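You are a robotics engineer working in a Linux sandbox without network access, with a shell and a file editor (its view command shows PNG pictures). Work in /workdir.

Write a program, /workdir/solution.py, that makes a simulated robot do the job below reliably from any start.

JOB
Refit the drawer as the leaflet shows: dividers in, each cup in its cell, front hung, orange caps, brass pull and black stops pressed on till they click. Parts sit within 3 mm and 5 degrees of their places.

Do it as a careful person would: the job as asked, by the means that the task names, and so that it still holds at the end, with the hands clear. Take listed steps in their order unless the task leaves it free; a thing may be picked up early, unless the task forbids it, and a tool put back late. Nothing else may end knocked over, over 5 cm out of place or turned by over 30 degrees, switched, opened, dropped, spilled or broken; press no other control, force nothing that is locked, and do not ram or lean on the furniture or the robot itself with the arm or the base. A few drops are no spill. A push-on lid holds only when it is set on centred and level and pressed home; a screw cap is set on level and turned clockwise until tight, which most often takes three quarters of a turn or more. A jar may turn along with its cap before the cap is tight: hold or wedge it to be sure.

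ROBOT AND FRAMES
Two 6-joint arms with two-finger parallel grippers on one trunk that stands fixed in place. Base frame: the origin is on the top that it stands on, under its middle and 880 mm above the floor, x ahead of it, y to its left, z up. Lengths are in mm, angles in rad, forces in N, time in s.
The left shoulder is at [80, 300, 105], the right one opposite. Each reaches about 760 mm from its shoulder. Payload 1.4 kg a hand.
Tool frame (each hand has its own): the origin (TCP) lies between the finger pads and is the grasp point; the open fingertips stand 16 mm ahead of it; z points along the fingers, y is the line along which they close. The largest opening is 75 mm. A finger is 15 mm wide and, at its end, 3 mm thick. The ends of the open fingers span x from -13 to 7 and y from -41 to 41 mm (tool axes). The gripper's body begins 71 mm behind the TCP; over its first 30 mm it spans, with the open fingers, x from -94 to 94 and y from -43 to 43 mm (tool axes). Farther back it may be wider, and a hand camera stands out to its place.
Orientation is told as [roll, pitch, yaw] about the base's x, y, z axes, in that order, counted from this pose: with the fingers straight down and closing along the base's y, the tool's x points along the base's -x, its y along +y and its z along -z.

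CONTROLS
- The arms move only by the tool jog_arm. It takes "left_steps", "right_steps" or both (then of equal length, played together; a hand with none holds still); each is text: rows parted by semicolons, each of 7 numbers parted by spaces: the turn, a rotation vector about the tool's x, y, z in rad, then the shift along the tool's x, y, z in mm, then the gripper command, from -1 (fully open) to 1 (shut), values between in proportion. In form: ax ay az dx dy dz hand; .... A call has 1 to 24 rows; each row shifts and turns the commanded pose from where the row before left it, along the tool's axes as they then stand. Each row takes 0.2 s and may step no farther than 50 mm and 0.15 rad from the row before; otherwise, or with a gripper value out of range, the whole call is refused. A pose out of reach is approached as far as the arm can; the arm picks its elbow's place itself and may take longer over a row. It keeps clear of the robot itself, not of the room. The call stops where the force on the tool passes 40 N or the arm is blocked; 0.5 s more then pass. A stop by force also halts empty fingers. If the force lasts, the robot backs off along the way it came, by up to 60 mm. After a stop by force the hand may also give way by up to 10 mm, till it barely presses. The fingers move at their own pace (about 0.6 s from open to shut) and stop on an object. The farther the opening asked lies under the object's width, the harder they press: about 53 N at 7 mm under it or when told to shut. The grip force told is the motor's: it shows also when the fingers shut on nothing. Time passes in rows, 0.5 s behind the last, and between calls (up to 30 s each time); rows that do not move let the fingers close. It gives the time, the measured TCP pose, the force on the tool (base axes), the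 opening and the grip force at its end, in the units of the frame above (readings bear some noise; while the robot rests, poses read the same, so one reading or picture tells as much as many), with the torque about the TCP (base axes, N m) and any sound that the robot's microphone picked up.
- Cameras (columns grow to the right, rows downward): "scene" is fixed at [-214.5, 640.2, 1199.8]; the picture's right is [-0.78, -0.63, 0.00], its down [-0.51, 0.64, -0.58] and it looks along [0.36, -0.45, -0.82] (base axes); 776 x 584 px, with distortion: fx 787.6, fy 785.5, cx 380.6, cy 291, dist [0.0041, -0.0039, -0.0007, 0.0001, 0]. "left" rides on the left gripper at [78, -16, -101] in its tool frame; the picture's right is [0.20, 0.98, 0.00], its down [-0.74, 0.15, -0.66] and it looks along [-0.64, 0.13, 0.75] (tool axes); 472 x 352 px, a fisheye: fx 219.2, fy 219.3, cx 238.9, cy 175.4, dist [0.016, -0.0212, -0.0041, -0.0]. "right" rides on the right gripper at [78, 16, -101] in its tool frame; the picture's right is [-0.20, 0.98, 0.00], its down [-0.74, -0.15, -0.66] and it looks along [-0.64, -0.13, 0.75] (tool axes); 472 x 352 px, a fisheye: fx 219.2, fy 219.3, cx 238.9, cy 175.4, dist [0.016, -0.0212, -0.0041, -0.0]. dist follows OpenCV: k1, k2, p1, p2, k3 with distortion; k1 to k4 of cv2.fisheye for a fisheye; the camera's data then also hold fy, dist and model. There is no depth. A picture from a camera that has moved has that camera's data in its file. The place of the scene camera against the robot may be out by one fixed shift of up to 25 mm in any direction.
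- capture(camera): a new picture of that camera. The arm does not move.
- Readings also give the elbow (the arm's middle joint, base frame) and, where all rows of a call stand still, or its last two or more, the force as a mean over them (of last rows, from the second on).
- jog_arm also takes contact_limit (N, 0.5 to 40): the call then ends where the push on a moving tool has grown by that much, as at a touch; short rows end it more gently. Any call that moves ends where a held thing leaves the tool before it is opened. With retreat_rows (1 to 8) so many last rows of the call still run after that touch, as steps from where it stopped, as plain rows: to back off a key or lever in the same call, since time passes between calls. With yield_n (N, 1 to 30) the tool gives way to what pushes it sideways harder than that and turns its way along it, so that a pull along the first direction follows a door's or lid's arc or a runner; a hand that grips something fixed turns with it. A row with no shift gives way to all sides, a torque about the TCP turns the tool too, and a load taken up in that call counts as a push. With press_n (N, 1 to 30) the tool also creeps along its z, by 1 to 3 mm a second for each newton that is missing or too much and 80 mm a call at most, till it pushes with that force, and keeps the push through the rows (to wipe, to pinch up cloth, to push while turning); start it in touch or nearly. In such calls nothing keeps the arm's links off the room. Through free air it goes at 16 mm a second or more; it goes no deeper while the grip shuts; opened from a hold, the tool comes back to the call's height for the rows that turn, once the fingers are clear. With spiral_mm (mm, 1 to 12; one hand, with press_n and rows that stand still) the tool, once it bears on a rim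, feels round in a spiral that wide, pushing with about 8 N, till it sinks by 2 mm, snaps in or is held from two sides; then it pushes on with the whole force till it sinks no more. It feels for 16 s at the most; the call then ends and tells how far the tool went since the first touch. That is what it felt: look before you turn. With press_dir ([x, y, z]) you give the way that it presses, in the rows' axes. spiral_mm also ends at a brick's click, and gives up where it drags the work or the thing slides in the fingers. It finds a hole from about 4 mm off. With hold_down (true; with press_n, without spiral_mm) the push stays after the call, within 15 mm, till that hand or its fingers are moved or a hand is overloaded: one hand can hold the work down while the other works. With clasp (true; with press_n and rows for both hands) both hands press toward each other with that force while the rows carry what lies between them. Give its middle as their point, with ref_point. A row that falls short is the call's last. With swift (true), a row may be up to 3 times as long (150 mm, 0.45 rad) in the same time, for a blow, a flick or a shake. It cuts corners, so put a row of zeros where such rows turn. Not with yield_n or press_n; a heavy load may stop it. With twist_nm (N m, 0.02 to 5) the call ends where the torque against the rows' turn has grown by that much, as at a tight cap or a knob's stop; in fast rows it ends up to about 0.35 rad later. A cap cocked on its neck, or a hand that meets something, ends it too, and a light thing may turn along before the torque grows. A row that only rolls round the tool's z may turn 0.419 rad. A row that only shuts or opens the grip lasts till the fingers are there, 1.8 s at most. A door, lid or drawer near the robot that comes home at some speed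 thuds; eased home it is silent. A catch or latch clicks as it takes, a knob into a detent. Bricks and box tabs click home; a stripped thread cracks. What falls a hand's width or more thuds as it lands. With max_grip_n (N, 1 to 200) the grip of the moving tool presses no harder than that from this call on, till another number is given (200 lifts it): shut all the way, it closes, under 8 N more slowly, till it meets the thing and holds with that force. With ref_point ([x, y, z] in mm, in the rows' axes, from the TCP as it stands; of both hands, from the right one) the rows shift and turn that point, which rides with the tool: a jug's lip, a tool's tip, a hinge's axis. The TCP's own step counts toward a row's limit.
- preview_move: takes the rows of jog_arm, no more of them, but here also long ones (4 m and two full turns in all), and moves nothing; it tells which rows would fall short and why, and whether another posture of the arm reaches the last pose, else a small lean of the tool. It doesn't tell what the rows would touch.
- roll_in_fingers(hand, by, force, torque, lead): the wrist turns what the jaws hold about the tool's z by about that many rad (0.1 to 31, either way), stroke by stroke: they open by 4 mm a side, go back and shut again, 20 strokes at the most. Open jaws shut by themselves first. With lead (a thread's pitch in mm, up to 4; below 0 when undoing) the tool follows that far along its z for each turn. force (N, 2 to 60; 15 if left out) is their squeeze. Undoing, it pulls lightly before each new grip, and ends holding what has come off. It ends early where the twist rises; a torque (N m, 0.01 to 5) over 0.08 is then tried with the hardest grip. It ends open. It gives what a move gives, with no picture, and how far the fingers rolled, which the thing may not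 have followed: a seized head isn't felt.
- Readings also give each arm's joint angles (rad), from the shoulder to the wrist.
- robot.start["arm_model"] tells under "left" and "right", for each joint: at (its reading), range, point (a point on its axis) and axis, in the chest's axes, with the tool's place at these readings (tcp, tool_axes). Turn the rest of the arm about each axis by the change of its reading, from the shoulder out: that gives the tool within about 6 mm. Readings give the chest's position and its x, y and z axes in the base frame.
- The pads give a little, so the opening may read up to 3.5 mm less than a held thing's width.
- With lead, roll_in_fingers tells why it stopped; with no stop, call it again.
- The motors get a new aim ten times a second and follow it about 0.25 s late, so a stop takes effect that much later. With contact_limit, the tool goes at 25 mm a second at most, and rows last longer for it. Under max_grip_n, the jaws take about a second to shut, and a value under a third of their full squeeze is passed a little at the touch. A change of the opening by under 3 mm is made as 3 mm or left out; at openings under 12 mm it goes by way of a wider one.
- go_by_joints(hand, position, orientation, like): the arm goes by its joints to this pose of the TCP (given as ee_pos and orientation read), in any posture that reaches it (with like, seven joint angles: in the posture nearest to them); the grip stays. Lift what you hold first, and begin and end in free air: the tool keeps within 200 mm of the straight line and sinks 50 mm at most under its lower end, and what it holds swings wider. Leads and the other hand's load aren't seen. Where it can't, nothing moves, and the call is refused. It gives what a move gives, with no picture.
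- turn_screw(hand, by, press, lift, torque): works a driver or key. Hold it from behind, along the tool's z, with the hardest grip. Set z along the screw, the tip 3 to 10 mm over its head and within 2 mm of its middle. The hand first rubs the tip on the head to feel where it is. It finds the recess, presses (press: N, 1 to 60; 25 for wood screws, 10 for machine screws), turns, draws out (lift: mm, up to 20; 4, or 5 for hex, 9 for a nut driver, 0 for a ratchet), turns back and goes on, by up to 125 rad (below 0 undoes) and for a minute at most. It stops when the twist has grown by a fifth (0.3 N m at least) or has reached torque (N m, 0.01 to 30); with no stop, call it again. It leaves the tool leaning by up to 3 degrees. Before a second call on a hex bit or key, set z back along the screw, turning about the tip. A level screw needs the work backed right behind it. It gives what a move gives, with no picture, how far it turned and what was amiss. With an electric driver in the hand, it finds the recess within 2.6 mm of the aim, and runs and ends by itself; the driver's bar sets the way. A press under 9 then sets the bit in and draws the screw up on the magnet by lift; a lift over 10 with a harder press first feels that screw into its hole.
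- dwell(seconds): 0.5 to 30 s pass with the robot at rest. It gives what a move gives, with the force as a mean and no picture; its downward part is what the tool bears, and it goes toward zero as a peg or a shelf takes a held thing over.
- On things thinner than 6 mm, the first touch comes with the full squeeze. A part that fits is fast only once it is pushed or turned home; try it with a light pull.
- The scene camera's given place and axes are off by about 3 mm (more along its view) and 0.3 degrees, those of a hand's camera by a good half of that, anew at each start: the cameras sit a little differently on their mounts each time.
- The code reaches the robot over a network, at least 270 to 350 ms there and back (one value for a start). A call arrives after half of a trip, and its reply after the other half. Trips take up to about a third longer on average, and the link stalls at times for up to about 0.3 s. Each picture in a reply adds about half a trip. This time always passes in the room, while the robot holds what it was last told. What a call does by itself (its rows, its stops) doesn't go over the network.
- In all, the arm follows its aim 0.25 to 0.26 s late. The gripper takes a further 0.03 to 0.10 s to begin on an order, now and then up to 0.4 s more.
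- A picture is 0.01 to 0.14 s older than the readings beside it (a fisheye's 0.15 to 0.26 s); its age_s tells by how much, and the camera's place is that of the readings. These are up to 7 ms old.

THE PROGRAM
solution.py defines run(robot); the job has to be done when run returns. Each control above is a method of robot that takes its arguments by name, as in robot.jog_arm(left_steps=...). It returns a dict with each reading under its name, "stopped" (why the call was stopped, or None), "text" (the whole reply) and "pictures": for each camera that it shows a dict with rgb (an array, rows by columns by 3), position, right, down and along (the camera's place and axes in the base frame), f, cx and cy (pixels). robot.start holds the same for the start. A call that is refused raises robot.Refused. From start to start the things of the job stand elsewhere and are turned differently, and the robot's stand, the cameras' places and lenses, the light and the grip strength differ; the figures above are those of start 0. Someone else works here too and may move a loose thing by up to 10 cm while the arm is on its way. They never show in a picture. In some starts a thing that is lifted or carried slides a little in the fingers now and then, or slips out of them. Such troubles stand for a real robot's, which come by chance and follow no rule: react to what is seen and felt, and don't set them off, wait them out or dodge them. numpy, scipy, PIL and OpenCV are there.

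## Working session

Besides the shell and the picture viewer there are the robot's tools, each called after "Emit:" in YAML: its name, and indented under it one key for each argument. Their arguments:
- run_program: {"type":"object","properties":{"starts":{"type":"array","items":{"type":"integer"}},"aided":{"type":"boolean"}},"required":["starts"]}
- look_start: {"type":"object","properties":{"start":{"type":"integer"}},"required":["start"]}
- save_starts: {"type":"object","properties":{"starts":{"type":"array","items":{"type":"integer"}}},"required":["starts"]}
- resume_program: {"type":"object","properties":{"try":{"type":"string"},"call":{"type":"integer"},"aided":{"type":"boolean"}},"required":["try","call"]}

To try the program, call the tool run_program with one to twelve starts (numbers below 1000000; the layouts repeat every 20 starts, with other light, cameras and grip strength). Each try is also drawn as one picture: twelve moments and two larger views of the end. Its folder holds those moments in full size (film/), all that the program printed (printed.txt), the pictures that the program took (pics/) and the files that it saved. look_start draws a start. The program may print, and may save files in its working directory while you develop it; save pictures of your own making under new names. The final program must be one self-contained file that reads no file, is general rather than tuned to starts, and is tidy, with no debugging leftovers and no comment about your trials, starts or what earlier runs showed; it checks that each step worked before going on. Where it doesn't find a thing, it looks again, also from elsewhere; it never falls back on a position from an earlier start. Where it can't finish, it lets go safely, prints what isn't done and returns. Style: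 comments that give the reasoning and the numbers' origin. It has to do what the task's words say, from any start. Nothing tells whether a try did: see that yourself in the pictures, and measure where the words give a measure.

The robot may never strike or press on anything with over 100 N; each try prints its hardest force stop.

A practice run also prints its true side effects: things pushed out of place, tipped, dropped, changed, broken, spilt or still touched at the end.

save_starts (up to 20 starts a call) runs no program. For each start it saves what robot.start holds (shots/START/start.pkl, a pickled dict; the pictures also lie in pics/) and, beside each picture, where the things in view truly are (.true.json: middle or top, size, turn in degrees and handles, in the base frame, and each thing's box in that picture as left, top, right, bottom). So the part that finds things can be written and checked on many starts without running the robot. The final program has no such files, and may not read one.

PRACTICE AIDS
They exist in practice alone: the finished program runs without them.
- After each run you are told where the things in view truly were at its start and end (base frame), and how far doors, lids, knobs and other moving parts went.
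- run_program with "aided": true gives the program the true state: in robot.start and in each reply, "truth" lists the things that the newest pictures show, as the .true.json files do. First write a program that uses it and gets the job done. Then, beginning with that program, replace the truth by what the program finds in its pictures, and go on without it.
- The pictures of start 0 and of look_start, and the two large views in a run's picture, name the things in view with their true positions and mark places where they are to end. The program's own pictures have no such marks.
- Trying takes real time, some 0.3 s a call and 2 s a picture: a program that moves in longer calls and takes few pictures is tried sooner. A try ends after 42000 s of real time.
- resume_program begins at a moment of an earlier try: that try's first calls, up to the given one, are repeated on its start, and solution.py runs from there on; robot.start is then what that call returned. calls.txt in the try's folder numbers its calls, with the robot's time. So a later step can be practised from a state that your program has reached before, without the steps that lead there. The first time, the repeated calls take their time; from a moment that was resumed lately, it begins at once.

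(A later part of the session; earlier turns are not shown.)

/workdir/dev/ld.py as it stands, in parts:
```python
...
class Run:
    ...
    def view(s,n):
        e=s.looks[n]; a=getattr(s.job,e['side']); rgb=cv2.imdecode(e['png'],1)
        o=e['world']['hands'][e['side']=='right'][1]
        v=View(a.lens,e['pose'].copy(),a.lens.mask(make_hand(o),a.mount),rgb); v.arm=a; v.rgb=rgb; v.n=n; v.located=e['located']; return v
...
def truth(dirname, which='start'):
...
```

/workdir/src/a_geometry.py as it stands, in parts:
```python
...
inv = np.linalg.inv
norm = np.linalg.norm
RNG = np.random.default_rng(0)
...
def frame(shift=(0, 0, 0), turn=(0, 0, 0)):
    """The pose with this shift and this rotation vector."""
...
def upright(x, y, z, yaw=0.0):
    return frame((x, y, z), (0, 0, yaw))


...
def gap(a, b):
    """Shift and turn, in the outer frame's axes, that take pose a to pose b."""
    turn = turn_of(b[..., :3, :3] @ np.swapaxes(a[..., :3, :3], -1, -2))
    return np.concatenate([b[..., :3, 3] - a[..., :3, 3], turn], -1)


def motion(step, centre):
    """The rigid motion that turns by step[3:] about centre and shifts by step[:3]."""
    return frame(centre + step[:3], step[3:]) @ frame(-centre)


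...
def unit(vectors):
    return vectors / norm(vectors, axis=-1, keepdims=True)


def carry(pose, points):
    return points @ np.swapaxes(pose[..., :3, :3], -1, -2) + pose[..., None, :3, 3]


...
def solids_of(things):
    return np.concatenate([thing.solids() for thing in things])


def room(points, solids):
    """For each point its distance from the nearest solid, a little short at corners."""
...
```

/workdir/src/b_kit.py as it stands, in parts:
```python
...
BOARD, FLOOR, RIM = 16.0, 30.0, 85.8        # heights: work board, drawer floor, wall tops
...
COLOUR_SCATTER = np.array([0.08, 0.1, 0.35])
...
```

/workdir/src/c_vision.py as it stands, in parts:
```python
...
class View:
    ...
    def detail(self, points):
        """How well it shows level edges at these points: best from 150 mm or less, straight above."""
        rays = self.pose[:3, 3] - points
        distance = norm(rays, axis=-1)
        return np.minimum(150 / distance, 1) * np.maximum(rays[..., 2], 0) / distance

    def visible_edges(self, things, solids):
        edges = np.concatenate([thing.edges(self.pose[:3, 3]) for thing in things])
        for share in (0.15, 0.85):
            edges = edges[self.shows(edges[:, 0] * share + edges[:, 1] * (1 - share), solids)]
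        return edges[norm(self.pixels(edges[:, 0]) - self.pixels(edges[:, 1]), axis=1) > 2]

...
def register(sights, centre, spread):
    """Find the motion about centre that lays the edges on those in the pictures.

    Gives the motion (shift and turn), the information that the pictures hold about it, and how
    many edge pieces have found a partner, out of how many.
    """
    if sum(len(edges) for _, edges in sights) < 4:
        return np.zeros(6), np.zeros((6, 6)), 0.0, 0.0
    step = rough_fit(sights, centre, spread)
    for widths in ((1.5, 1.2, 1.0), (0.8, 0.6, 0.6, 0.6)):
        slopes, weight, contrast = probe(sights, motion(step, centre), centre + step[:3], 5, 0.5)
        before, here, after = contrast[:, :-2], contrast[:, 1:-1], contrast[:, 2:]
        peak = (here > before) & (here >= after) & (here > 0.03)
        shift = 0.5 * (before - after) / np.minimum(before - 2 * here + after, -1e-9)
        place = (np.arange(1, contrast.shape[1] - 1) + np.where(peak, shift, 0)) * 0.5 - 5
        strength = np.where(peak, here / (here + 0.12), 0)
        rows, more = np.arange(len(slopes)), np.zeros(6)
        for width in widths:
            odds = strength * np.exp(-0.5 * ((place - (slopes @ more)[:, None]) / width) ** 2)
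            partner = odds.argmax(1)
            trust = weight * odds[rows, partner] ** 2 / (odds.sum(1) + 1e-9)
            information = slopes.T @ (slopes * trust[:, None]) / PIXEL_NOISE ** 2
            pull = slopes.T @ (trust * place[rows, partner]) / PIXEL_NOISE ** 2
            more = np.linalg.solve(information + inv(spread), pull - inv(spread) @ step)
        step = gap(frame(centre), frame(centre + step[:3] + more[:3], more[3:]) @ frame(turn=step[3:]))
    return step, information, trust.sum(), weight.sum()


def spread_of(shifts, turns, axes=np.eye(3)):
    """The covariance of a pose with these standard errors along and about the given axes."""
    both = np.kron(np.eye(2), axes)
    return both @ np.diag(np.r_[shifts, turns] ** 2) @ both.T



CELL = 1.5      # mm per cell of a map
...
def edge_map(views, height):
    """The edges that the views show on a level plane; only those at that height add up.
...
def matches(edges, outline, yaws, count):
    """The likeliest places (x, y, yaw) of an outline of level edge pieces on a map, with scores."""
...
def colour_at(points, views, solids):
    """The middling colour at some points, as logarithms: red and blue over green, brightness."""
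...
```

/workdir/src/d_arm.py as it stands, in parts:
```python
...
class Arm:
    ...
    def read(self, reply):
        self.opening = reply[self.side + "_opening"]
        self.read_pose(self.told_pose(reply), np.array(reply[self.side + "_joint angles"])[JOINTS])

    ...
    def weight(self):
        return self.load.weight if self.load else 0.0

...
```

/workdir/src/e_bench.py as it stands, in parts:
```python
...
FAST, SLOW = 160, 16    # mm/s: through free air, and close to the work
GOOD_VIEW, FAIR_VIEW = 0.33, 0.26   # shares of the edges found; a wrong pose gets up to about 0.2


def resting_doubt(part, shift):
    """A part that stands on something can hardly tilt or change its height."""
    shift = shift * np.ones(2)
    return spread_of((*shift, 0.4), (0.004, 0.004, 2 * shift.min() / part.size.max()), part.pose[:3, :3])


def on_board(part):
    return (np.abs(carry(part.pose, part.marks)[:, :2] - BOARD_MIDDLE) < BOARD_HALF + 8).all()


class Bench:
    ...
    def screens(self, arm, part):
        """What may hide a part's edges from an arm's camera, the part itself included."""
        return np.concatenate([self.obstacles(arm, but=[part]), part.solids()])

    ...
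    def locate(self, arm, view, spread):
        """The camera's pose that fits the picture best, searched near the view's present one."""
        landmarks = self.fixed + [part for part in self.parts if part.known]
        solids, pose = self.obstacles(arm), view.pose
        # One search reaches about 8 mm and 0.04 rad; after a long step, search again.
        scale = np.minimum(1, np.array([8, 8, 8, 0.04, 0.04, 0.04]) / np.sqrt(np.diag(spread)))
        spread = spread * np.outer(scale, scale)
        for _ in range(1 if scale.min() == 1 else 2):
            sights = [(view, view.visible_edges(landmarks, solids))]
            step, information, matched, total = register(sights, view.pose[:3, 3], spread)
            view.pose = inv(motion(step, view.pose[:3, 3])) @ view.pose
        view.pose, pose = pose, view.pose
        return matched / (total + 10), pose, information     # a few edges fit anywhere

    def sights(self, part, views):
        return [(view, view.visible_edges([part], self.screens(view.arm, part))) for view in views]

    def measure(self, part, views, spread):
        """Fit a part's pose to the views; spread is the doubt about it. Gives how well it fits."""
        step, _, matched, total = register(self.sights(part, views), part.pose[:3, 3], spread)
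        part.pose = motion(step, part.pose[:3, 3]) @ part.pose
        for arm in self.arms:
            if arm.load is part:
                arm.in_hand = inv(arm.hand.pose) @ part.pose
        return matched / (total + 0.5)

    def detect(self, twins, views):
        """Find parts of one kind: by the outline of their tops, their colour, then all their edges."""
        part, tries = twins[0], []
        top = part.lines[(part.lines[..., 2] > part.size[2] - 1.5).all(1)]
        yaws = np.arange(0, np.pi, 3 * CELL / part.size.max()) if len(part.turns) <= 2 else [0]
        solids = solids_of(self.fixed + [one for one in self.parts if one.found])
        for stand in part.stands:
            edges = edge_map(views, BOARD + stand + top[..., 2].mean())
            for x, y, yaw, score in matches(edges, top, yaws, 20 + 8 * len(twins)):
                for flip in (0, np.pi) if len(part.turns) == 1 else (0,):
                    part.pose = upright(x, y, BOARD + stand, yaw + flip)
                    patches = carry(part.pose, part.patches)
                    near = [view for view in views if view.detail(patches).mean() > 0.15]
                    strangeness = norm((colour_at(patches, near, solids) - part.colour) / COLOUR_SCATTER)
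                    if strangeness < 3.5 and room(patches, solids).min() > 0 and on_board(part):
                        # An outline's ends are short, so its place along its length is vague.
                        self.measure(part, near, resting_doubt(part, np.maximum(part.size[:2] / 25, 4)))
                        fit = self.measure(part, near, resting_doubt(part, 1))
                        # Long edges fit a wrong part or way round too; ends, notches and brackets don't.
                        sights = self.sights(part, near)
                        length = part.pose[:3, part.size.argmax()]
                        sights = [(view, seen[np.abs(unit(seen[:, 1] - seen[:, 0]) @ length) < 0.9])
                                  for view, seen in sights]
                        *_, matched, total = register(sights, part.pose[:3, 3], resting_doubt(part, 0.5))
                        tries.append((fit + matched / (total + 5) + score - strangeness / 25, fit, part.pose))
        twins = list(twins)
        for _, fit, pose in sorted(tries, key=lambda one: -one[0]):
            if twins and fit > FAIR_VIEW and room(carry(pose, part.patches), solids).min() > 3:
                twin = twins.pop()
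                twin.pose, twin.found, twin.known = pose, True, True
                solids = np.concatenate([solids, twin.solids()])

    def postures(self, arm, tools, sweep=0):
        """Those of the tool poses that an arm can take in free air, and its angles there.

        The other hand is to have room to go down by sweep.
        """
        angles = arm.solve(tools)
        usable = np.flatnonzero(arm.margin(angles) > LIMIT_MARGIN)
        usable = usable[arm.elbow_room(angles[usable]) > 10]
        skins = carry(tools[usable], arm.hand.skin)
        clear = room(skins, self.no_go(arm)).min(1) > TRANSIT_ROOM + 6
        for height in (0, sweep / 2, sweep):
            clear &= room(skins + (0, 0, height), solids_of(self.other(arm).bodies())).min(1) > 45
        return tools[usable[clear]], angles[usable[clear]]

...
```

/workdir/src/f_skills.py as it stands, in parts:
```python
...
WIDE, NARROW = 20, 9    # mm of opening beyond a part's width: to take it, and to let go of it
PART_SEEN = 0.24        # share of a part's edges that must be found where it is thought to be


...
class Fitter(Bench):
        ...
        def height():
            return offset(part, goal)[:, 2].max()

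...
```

```bash
cd /workdir && sed -n '/STEP 1/,/STEP 2/p' runs/018_start40/out.txt | cut -c1-170 | sed -n 9,70p; sed -n '/STEP 2/,/STEP 3/p' runs/018_start41/out.txt | cut -c1-170 | sed -n 18,45p
```

```text
[60 132s] INSERT
[61 132s]  route l to [331.   -1.  145.2] [ -0.  -12.6 -90. ] ok
[64 142s]  look l [0.44] 1 innov [ 0.45  0.65  0.25 -4.04 -2.52  2.36]
[64 142s]  measure long divider 1 fit 0.39 moved [-0.32  0.65 -1.72 -3.66 -1.88 -3.72] at [333.2   2.  117.6] [  0.6   1.4 -89.5]
[65 144s]  opening r 0 -> 0.0
[66 144s]  route r to [170.  -52.6 205.9] [ -0.  -34.6  70.4] ok
[68 148s]  look r [0.48] 1 innov [ 2.06 -0.04  0.12 19.44 -9.47  6.02]
[68 148s]  ALIGN
[70 152s]   look l [0.46] 1 innov [ 0.44 -0.24 -0.32  0.98 -1.75 -1.83]
[71 152s]   look r [0.47] 1 innov [ 0.   -0.4  -0.53  0.57  0.14  1.7 ]
[71 152s]   measure long divider 2 fit 0.37 moved [-0.03  2.35  1.94 12.7  -4.52  2.72] at [330.8   2.5  97.8] [  0.2   2.8 -90.1]
[73 161s]   follow l push 0 err [  7  -3 -22  21  18   6] xyz [ -0.4   0.1   6.8   8.4 -14.4   2.6] z 85.6
[73 161s]   STIR
[75 170s]    follow l push 2 err [ 2 -1  8  5  3  7] xyz [-2.4  1.9 -1.7 10.4  6.8  5. ] z 82.3
[75 170s]  SINK False offset [-2.61  2.15 52.33] [53.94 53.9  50.76 50.71]
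[77 173s]  ALIGN
[79 176s]   look l [0.45] 1 innov [ 0.21  0.02 -0.59  2.   -0.11 -0.16]
[80 176s]   look r [0.47] 1 innov [-0.29 -0.47 -0.89 -1.02  2.    3.8 ]
[80 176s]   measure long divider 2 fit 0.39 moved [ 0.04  1.41  0.18 23.53 -0.26  0.24] at [331.6   2.7  97.7] [ -0.1   3.7 -89.8]
[82 180s]   look l [0.45] 1 innov [-0.08  0.03 -0.2  -0.81 -0.35 -0.65]
[83 180s]   look r [0.46] 1 innov [-0.19 -0.09 -0.13 -0.01 -0.3   1.72]
[83 180s]   measure long divider 2 fit 0.34 moved [ 0.04  3.46 -0.39 -5.93  1.32 -0.72] at [330.8   3.9  93.3] [ -0.4   2.5 -90. ]
[85 185s]   look l [0.45] 1 innov [ 0.19  0.13  0.2  -1.06 -0.77 -0.13]
[86 185s]   look r [0.47] 1 innov [-0.05 -0.1  -0.17  0.27  0.2   1.08]
[86 185s]   measure long divider 2 fit 0.44 moved [-0.07  1.89  0.87  3.26 -1.35  1.33] at [330.1   2.3  99.2] [  0.2   2.2 -89.9]
[88 194s]   follow l push 0 err [  6  -6 -17  15  14   6] xyz [ -0.6  -0.2   6.5   3.5 -13.1   2.8] z 85.3
[88 194s]   STIR
[90 203s]    follow l push 2 err [ 3  5 -1 16  4  9] xyz [-3.4  2.1 -1.9 17.1 13.3  6.6] z 81.2
[90 203s]  SINK False offset [-3.82  2.61 51.16] [53.83 53.75 48.57 48.49]
[92 206s]  ALIGN
[94 210s]   look l [0.44] 1 innov [ 0.07  0.05 -0.51  0.2   0.08  0.99]
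[95 210s]   look r [0.46] 1 innov [-0.24 -0.42 -0.62  1.27  0.15  2.56]
[95 210s]   measure long divider 2 fit 0.44 moved [ 0.06  0.33  0.21 24.07  2.13  0.36] at [330.    2.  101.4] [  0.3   3.3 -90. ]
[97 214s]   look l [0.45] 1 innov [ 0.02 -0.02  0.29 -1.05 -0.53 -0.45]
[98 214s]   look r [0.47] 1 innov [-0.05 -0.01 -0.1   0.61 -0.19  1.22]
[98 214s]   measure long divider 2 fit 0.44 moved [-0.04  0.54  0.01  1.46  0.14  0.44] at [329.5   2.5  96.3] [  0.    2.4 -89.9]
[100 223s]   follow l push 0 err [  7  -6 -16  17  16   4] xyz [ -0.8   0.2   6.2   7.1 -13.7   0.7] z 85.1
[100 223s]   STIR
[102 231s]    follow l push 2 err [ 1  3  4 14  2  5] xyz [-3.3  3.  -2.6 16.8 14.1  4.1] z 80.8
[102 231s]  SINK False offset [-3.68  3.49 50.82] [53.44 53.36 48.29 48.2 ]
[104 234s]  ALIGN
[106 238s]   look l [0.45] 1 innov [ 0.42 -0.1  -0.24  1.97 -0.92 -0.56]
[107 238s]   look r [0.47] 1 innov [-0.13 -0.06 -0.16  1.76  0.05  2.08]
[107 238s]   measure long divider 2 fit 0.48 moved [-0.03  2.61  0.67 29.32 -3.38 -0.95] at [331.1   2.7  98.2] [  0.4   3.9 -90. ]
[109 242s]   look l [0.44] 1 innov [ 0.13 -0.19  0.22 -0.96 -1.32 -1.3 ]
[110 242s]   look r [0.46] 1 innov [-0.01 -0.01 -0.14  0.58  0.    0.98]
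[110 242s]   measure long divider 2 fit 0.51 moved [ 0.    4.34  0.13 -0.93  1.95  0.82] at [332.    5.1  97.1] [ -0.3   2.2 -90. ]
[112 246s]   look l [0.43] 1 innov [ 0.15 -0.14 -0.41 -0.03 -0.04  1.08]
[113 246s]   look r [0.46] 1 innov [-0.06 -0.03  0.    0.44 -0.24  0.7 ]
[113 246s]   measure long divider 2 fit 0.54 moved [ 0.13  0.28 -0.17 -0.74 -1.83  0.9 ] at [331.8   1.4  99.1] [  0.3   2.  -90.1]
[115 255s]   follow l push 0 err [ 1  3 -4 10  7  1] xyz [-0.2  1.6 -0.2 10.6  0.2  1.9] z 78.8
[116 258s]   follow l push 1.5 err [ 1  9  3 -1  3  4] xyz [-0.5  0.6 -4.6 10.3  7.6  4. ] z 62.0
[117 261s]   follow l push 1.5 err [0 6 1 0 2 4] xyz [-0.3  0.7 -2.9  7.4  4.9  3.9] z 46.8
[118 263s]   follow l push 1.5 err [ 0  0 -2  4  1  3] xyz [-0.   0.5  0.4  2.3  1.2  3.7] z 34.4
[119 265s]   follow l push 1.5 err [-1 -1 -5  7  1  2] xyz [0.  0.6 1.5 1.9 0.6 3. ] z 31.5
[119 265s]  SINK True offset [-0.04  0.63  1.5 ] [1.8  1.8  1.21 1.2 ]
[119 265s]  RELEASE
[121 268s]   opening l 15 -> 15.1
[123 271s]  look l [0.45] 1 innov [-0.03  0.36  1.1  -0.81 -0.67 -0.21]
[124 271s]  look r [0.46] 1 innov [-0.17 -0.14  0.24  0.97 -0.89  0.67]
[124 271s]  measure long divider 2 fit 0.50 moved [ -0.29   0.83  -1.12   4.5  -14.43  -5.55] at [331.1   1.6  30.4] [  0.8   0.4 -90.1]
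[124 271s] === STEP 2 real 461
[111 251s]   look l [0.49] 1 innov [ 0.35  0.2   0.35 -0.21 -1.84 -0.07]
[112 251s]   look r [0.33, 0.33] 2 innov [-0.67 -0.37 -0.08  2.26  1.97  0.05]
[112 251s]   measure long divider 2 fit 0.44 moved [ 0.12  0.33 -2.68 10.96  0.92 -4.03] at [263.4  -0.9  91.9] [ -0.2   3.  -90.4]
[114 255s]   look l [0.49] 1 innov [ 0.2   0.1   0.15 -0.21  0.42 -0.27]
[115 255s]   look r [0.34] 1 innov [-0.21  0.03 -0.14 -2.2   0.38 -0.05]
[115 255s]   measure long divider 2 fit 0.45 moved [ 0.14 -0.61 -0.17 -7.54 -0.33 -0.61] at [263.3   0.3  98.9] [  0.2   1.7 -90. ]
[117 264s]   follow l push 0 err [ 2 -9 -8 21 12  0] xyz [-0.8  3.6  4.8 10.8 -6.8  1.1] z 83.6
[117 264s]   STIR
[119 272s]    follow l push 2 err [ 3  2  3 18  4  8] xyz [-3.8  3.8 -1.7 21.3 12.5  5.2] z 80.5
[119 272s]  SINK False offset [-4.18  4.46 50.52] [53.82 53.75 47.3  47.22]
[121 276s]  ALIGN
[123 279s]   look l [0.48] 1 innov [ 0.04  0.11 -0.26  1.39  0.43  0.03]
[124 279s]   look r [0.34] 1 innov [-0.91 -0.32 -0.94 -5.42  2.59  2.29]
[124 279s]   measure long divider 2 fit 0.47 moved [-0.01  0.95  0.   26.93 -1.42 -2.93] at [262.7   3.1  98.5] [ -0.    3.7 -89.9]
[126 284s]   look l [0.48] 1 innov [ 0.04  0.33 -0.09  0.39 -0.91 -1.03]
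[127 284s]   look r [0.34] 1 innov [-0.16  0.05  0.   -1.45  0.04  0.45]
[127 284s]   measure long divider 2 fit 0.45 moved [ 0.02  0.57  0.2  -0.4  -1.77 -0.22] at [262.9   2.2  97.7] [  0.3   2.1 -90. ]
[129 293s]   follow l push 0 err [-1  2 -1  5  2 -4] xyz [ 0.1  1.  -0.4  5.4  0.7 -2.3] z 78.4
[130 295s]   follow l push 1.5 err [ 1  3  4 -4  1 -2] xyz [-0.   0.  -2.3  3.4  0.6 -2.4] z 62.9
[131 298s]   follow l push 1.5 err [ 0  0  1 -2  2 -2] xyz [ 0.4 -0.2 -0.2 -0.2 -2.5 -1.8] z 49.2
[132 301s]   follow l push 1.5 err [ 0  1  0 -1  1 -1] xyz [ 0.4 -0.1 -0.4  0.7 -1.6 -1. ] z 34.9
[133 303s]   follow l push 1.5 err [ 0 -3 -1  2  1 -1] xyz [ 0.3  0.1  1.2 -0.9 -2.8 -1. ] z 31.2
[133 303s]  SINK True offset [0.4 0.1 1.2] [1.06 1.08 1.33 1.35]
[133 303s]  RELEASE
[135 306s]   opening l 15 -> 15.2
[137 309s]  look l [0.45] 1 innov [-0.15  0.38  0.39  1.5   1.24  1.89]
[138 309s]  look r [0.36] 1 innov [-0.3   0.28 -0.66 -2.98  1.54 -0.13]
[138 309s]  measure long divider 2 fit 0.48 moved [-0.23  1.5  -1.29  8.43 -8.24  2.46] at [263.2   1.6  29.9] [  0.6   0.4 -89.9]
```

```bash
cd /workdir && for s in 40 41 42 43; do grep 'DETECT' runs/018_start$s/out.txt | cut -c1-250 | head -3;  grep -A5 'PICK long' runs/018_start$s/out.txt | grep measure | cut -c1-170; done
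```

```text
[50 84s]  DETECT front [ 339.8 -411.    17.2] [-0.1  0.3 90. ]
[50 84s]  DETECT long divider [349.4 401.4  17.3] [0.8 0.3 0.3] [328.6 370.6  16.4] [-0.8  0.1  0.2]
[50 84s]  DETECT short divider [284.3 333.7  16.8] [-0.6 -0.1  0.1] [284.1 259.5  15.5] [-0.6  0.1  0. ] [284.4 296.1  15.4] [-0.9 -0.   0. ] [284.8 222.6  16.8] [-1.3 -0.2  0.1]
[56 122s]  measure long divider 1 fit 0.31 moved [-2.93  0.47  0.07 -3.55 -0.03 -4.19] at [346.4 401.9  17.4] [0.6 0.3 0.1]
[133 288s]  measure long divider 1 fit 0.40 moved [ 0.57  0.25 -0.1   6.53 -1.52 -1.67] at [329.2 370.8  16.3] [-0.4  0.   0.1]
[52 98s]  DETECT front [ 340.5 -410.6   17.6] [-0.2  0.7 89.7]
[52 98s]  DETECT long divider [327.5 407.   15.5] [1.1 0.4 0.2] [327.9 370.3  15.5] [0.5 0.2 0.2]
[52 98s]  DETECT short divider [284.  333.3  16. ] [0.3 0.1 0.2] [284.8 222.4  16.1] [-0.9  0.1 -0. ] [283.8 296.5  16. ] [ 0.4 -0.1  0.1] [283.9 259.3  15.7] [-0.3  0.1  0. ]
[58 136s]  measure long divider 1 fit 0.51 moved [ 0.38  0.82 -0.03  0.16  0.2   0.66] at [327.9 407.9  15.5] [1.1 0.4 0.2]
[97 218s]  measure long divider 1 fit 0.48 moved [ 0.18  0.08 -0.01  0.07 -0.2  -0.22] at [328.1 370.4  15.5] [0.5 0.2 0.2]
[50 89s]  DETECT front [ 339.3 -411.1   18.2] [-0.1  0.2 89.9]
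[50 89s]  DETECT long divider [330.  408.6  16.6] [ 0.1  0.1 -0. ] [329.9 371.4  16.3] [-0.3  0.   0.1]
[50 89s]  DETECT short divider [285.3 334.3  16.2] [-0.2  0.2  0. ] [285.2 259.8  15.9] [-0.4  0.3 -0.2] [285.  296.9  15.7] [-0.5  0.3 -0.1] [285.2 223.   16.2] [-0.4  0.1 -0.1]
[56 126s]  measure long divider 1 fit 0.51 moved [-1.61  0.35  0.04  1.86 -1.82 -0.65] at [328.4 408.9  16.6] [ 0.2 -0.  -0. ]
[95 211s]  measure long divider 1 fit 0.46 moved [-1.51  0.16 -0.01  3.53 -0.77 -0.51] at [328.4 371.6  16.3] [-0.1 -0.   0. ]
[50 87s]  DETECT front [ 339.2 -411.4   17.8] [ 0.4  0.1 90.1]
[50 87s]  DETECT long divider [331.4 402.6  14.8] [-0.3  0.1  0. ] [329.9 371.8  15.1] [-0.  -0.1  0.1]
[50 87s]  DETECT short divider [284.5 334.2  15. ] [-0.4  0.3  0. ] [284.7 296.8  14.6] [-0.3  0.5 -0.1] [284.9 259.7  15.3] [-0.3  0.4 -0.1] [285.1 222.9  16.1] [-0.4  0.1 -0.1]
[56 125s]  measure long divider 1 fit 0.53 moved [-2.58  6.44 -0.03 -0.78 -0.29 -2.81] at [328.8 409.   14.8] [-0.4  0.1 -0.1]
[91 201s]  measure long divider 1 fit 0.46 moved [-1.17  0.13 -0.03  0.22 -0.33 -2.38] at [328.7 372.   15.1] [-0.  -0.1 -0. ]
```

```bash
cd /workdir && python3 - <<'E'
s=open('src/c_vision.py').read()
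s=s.replace('''    Gives the motion (shift and turn), the information that the pictures hold about it, and how
    many edge pieces have found a partner, out of how many.
    """
    if sum(len(edges) for _, edges in sights) < 4:
        return np.zeros(6), np.zeros((6, 6)), 0.0, 0.0
''','''    Gives the motion (shift and turn), the information that the pictures hold about it, and for
    each edge piece how surely it has found a partner, and the most that this could be.
    """
    count = sum(len(edges) for _, edges in sights)
    if count < 4:
        return np.zeros(6), np.zeros((6, 6)), np.zeros(count), np.zeros(count)
''').replace("return step, information, trust.sum(), weight.sum()","return step, information, trust, weight")
open('src/c_vision.py','w').write(s)
s=open('src/e_bench.py').read()
s=s.replace("return matched / (total + 10), pose","return matched.sum() / (total.sum() + 10), pose")
a=s.index("    def sights(self"); b=s.index("    def postures(")
s=s[:a]+'''    def measure(self, part, views, spread):
        """Fit a part's pose to the views; spread is the doubt about it. Gives how well it fits."""
        sights = [(view, view.visible_edges([part], self.screens(view.arm, part))) for view in views]
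        edges = np.concatenate([np.zeros((0, 2, 3))] + [edges for _, edges in sights])
        step, _, matched, total = register(sights, part.pose[:3, 3], spread)
        self.put(part, motion(step, part.pose[:3, 3]) @ part.pose)
        # Long edges fit a wrong part, place or way round too; ends, notches and brackets don't.
        across = np.abs(unit(edges[:, 1] - edges[:, 0]) @ part.pose[:3, part.size.argmax()]) < 0.9
        return (matched.sum() / (total.sum() + 0.5) + matched[across].sum() / (total[across].sum() + 1)) / 2

    def put(self, part, pose):
        part.pose = pose
        for arm in self.arms:
            if arm.load is part:
                arm.in_hand = inv(arm.hand.pose) @ pose

    def search(self, part, views, spread, tries=20):
        """Measure from several first guesses and keep the best, since one edge looks like the next."""
        start, fits = part.pose, []
        for step in [np.zeros(6), *RNG.multivariate_normal(np.zeros(6), spread, tries)]:
            part.pose = motion(step, start[:3, 3]) @ start
            self.measure(part, views, spread / 4)
            fit = self.measure(part, views, spread / 16)
            away = gap(start, part.pose)
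            fits.append((fit - away @ inv(spread) @ away / 300, fit, part.pose))
        _, fit, pose = max(fits, key=lambda one: one[0])
        self.put(part, pose)
        return fit

    def detect(self, twins, views):
        """Find parts of one kind: by the outline of their tops, their colour, then all their edges."""
        part, tries = twins[0], []
        top = part.lines[(part.lines[..., 2] > part.size[2] - 1.5).all(1)]
        yaws = np.arange(0, np.pi, 3 * CELL / part.size.max()) if len(part.turns) <= 2 else [0]
        solids = solids_of(self.fixed + [one for one in self.parts if one.found])
        for stand in part.stands:
            edges = edge_map(views, BOARD + stand + top[..., 2].mean())
            for x, y, yaw, score in matches(edges, top, yaws, 20 + 8 * len(twins)):
                for flip in (0, np.pi) if len(part.turns) == 1 else (0,):
                    part.pose = upright(x, y, BOARD + stand, yaw + flip)
                    patches = carry(part.pose, part.patches)
                    near = [view for view in views if view.detail(patches).mean() > 0.15]
                    strangeness = norm((colour_at(patches, near, solids) - part.colour) / COLOUR_SCATTER)
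                    if strangeness < 3.5 and room(patches, solids).min() > 0 and on_board(part):
                        self.measure(part, near, resting_doubt(part, 4))
                        fit = self.measure(part, near, resting_doubt(part, 1))
                        tries.append((2 * fit + score - strangeness / 25, part.pose, near))
        twins = list(twins)
        for _, pose, near in sorted(tries, key=lambda one: -one[0])[:4 + 6 * len(twins)]:
            if twins and room(carry(pose, part.patches), solids).min() > 3:
                twins[-1].pose = pose
                if self.search(twins[-1], near, resting_doubt(twins[-1], 4)) > PART_SEEN:
                    twin = twins.pop()
                    twin.found = twin.known = True
                    solids = np.concatenate([solids, twin.solids()])

'''+s[b:]
a=s.index("def resting_doubt("); b=s.index("def on_board(")
s=s[:a]+'''def resting_doubt(part, shift):
    """A part that stands on something can hardly tilt or change its height. A long one's place
    along its length is vague, since only its short ends tell it."""
    shifts = shift * np.maximum(part.size[:2] / 100, 1)
    return spread_of((*shifts, 0.4), (0.004, 0.004, shift / part.size.max()), part.pose[:3, :3])


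'''+s[b:]
s=s.replace("# shares of the edges found; a wrong pose gets up to about 0.2\n","# shares of the edges found; a wrong pose gets up to about 0.2\nPART_SEEN = 0.24                    # the same for a part\n")
open('src/e_bench.py','w').write(s)
s=open('src/f_skills.py').read()
s=s.replace("PART_SEEN = 0.24        # share of a part's edges that must be found where it is thought to be\n","")
open('src/f_skills.py','w').write(s)
E
cat > dev/det.py <<'E'
exec(open('/workdir/dev/ld.py').read())
for name in sys.argv[1:]:
    r=Run(name); job=r.job; views=[r.view(n) for n in list(r.looks)[:14]]; T=truth(r.dir); t=time.time()
    for a in job.arms: a.hand.pose=frame((0,0,5000)); a.forearm.pose=frame((0,0,5000))
    names=list(dict.fromkeys(p.name for p in job.parts)); line=''; F=[]; f=job.search
    job.search=lambda *a,**k: (F.append(f(*a,**k)),F[-1])[1]
    for nm in names:
        F.clear(); tw=[p for p in job.parts if p.name==nm]; job.detect(tw,views); ts=[P for n,P in T if n==nm]
        def err(P,part=tw[0]):
            es=[gap(Q@upright(0,0,0,tn),P)*[1,1,1,57,57,57] for Q in ts for tn in part.turns]; e=min(es,key=lambda e:norm(e[:3])+abs(e[5])/3); return e[[0,1,2,5]]
        es=[err(p.pose) if p.found else None for p in tw]
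        worst=max(norm(e[:3])+(abs(e[3])>90)*500 if e is not None else 999 for e in es)
        line+=' | %s %.1f %.2f'%(nm.split()[0][:3],worst,min(F,default=0))
        if worst>5: print('   ',nm,es)
    print(name,'%.0fs'%(time.time()-t),line,flush=True)
E
export OMP_NUM_THREADS=1 OPENBLAS_NUM_THREADS=1; (python3 dev/det.py 017_start3{2,3,4,5} 018_start4{0,1} > /tmp/o1 &  python3 dev/det.py 017_start3{6,7,8,9} 018_start4{2,3} > /tmp/o2; wait); cat /tmp/o1 /tmp/o2
```

```text
017_start32 73s  | fro 0.7 0.37 | lon 1.1 0.51 | sho 0.6 0.59 | red 1.1 0.44 | blu 0.7 0.43 | yel 0.9 0.43 | whi 0.5 0.40 | bra 0.8 0.45 | ora 1.8 0.45 | bla 1.4 0.49
017_start33 72s  | fro 0.5 0.51 | lon 1.2 0.51 | sho 0.6 0.60 | red 0.9 0.54 | blu 0.5 0.45 | yel 0.8 0.50 | whi 0.5 0.48 | bra 0.8 0.51 | ora 1.3 0.48 | bla 1.8 0.62
017_start34 62s  | fro 0.5 0.49 | lon 1.5 0.47 | sho 1.1 0.47 | red 1.0 0.57 | blu 0.3 0.53 | yel 0.6 0.60 | whi 1.4 0.56 | bra 0.9 0.52 | ora 0.9 0.49 | bla 1.4 0.60
017_start35 63s  | fro 1.2 0.53 | lon 1.3 0.38 | sho 1.2 0.38 | red 0.3 0.58 | blu 0.5 0.52 | yel 1.7 0.56 | whi 0.8 0.53 | bra 1.6 0.54 | ora 0.9 0.46 | bla 1.4 0.64
    long divider [array([23.43, -6.67,  1.46,  0.3 ]), array([-1.36, -0.46,  0.42,  0.2 ])]
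018_start40 64s  | fro 1.3 0.55 | lon 24.4 0.34 | sho 1.2 0.42 | red 0.5 0.57 | blu 0.4 0.51 | yel 0.6 0.58 | whi 0.9 0.49 | bra 0.3 0.62 | ora 1.1 0.45 | bla 1.6 0.64
    black stop [array([-57.09,  92.87,  -1.03, -12.76]), array([-0.92,  0.43, -1.38,  7.11])]
018_start41 57s  | fro 1.7 0.35 | lon 2.5 0.46 | sho 1.4 0.47 | red 2.7 0.45 | blu 1.2 0.36 | yel 0.6 0.41 | whi 1.9 0.38 | bra 1.9 0.42 | ora 1.8 0.37 | bla 109.0 0.48
017_start36 75s  | fro 1.5 0.46 | lon 2.0 0.47 | sho 1.3 0.48 | red 1.0 0.53 | blu 0.4 0.46 | yel 0.9 0.44 | whi 1.4 0.46 | bra 0.9 0.57 | ora 1.3 0.47 | bla 1.7 0.57
017_start37 69s  | fro 0.4 0.47 | lon 1.6 0.53 | sho 1.2 0.54 | red 0.9 0.58 | blu 0.3 0.53 | yel 0.7 0.61 | whi 0.9 0.54 | bra 1.0 0.59 | ora 1.0 0.50 | bla 1.3 0.57
017_start38 65s  | fro 2.3 0.51 | lon 1.6 0.53 | sho 3.1 0.56 | red 0.3 0.61 | blu 0.7 0.55 | yel 0.5 0.58 | whi 1.0 0.53 | bra 0.7 0.59 | ora 1.0 0.46 | bla 1.7 0.66
017_start39 67s  | fro 1.5 0.53 | lon 2.3 0.36 | sho 1.6 0.38 | red 0.5 0.53 | blu 0.5 0.55 | yel 0.5 0.53 | whi 1.1 0.46 | bra 0.8 0.56 | ora 0.8 0.41 | bla 1.6 0.59
    black stop [array([-0.49, -0.34, -1.45, -9.57]), array([-38.24,  96.87,  -1.6 ,   8.23])]
018_start42 58s  | fro 2.3 0.55 | lon 0.7 0.47 | sho 0.4 0.48 | red 0.7 0.61 | blu 0.5 0.54 | yel 0.6 0.60 | whi 1.3 0.54 | bra 0.5 0.59 | ora 1.1 0.51 | bla 104.2 0.70
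018_start43 59s  | fro 2.2 0.46 | lon 1.3 0.48 | sho 1.4 0.50 | red 1.1 0.52 | blu 1.2 0.47 | yel 1.4 0.54 | whi 2.2 0.46 | bra 0.8 0.52 | ora 1.8 0.44 | bla 1.9 0.59
```

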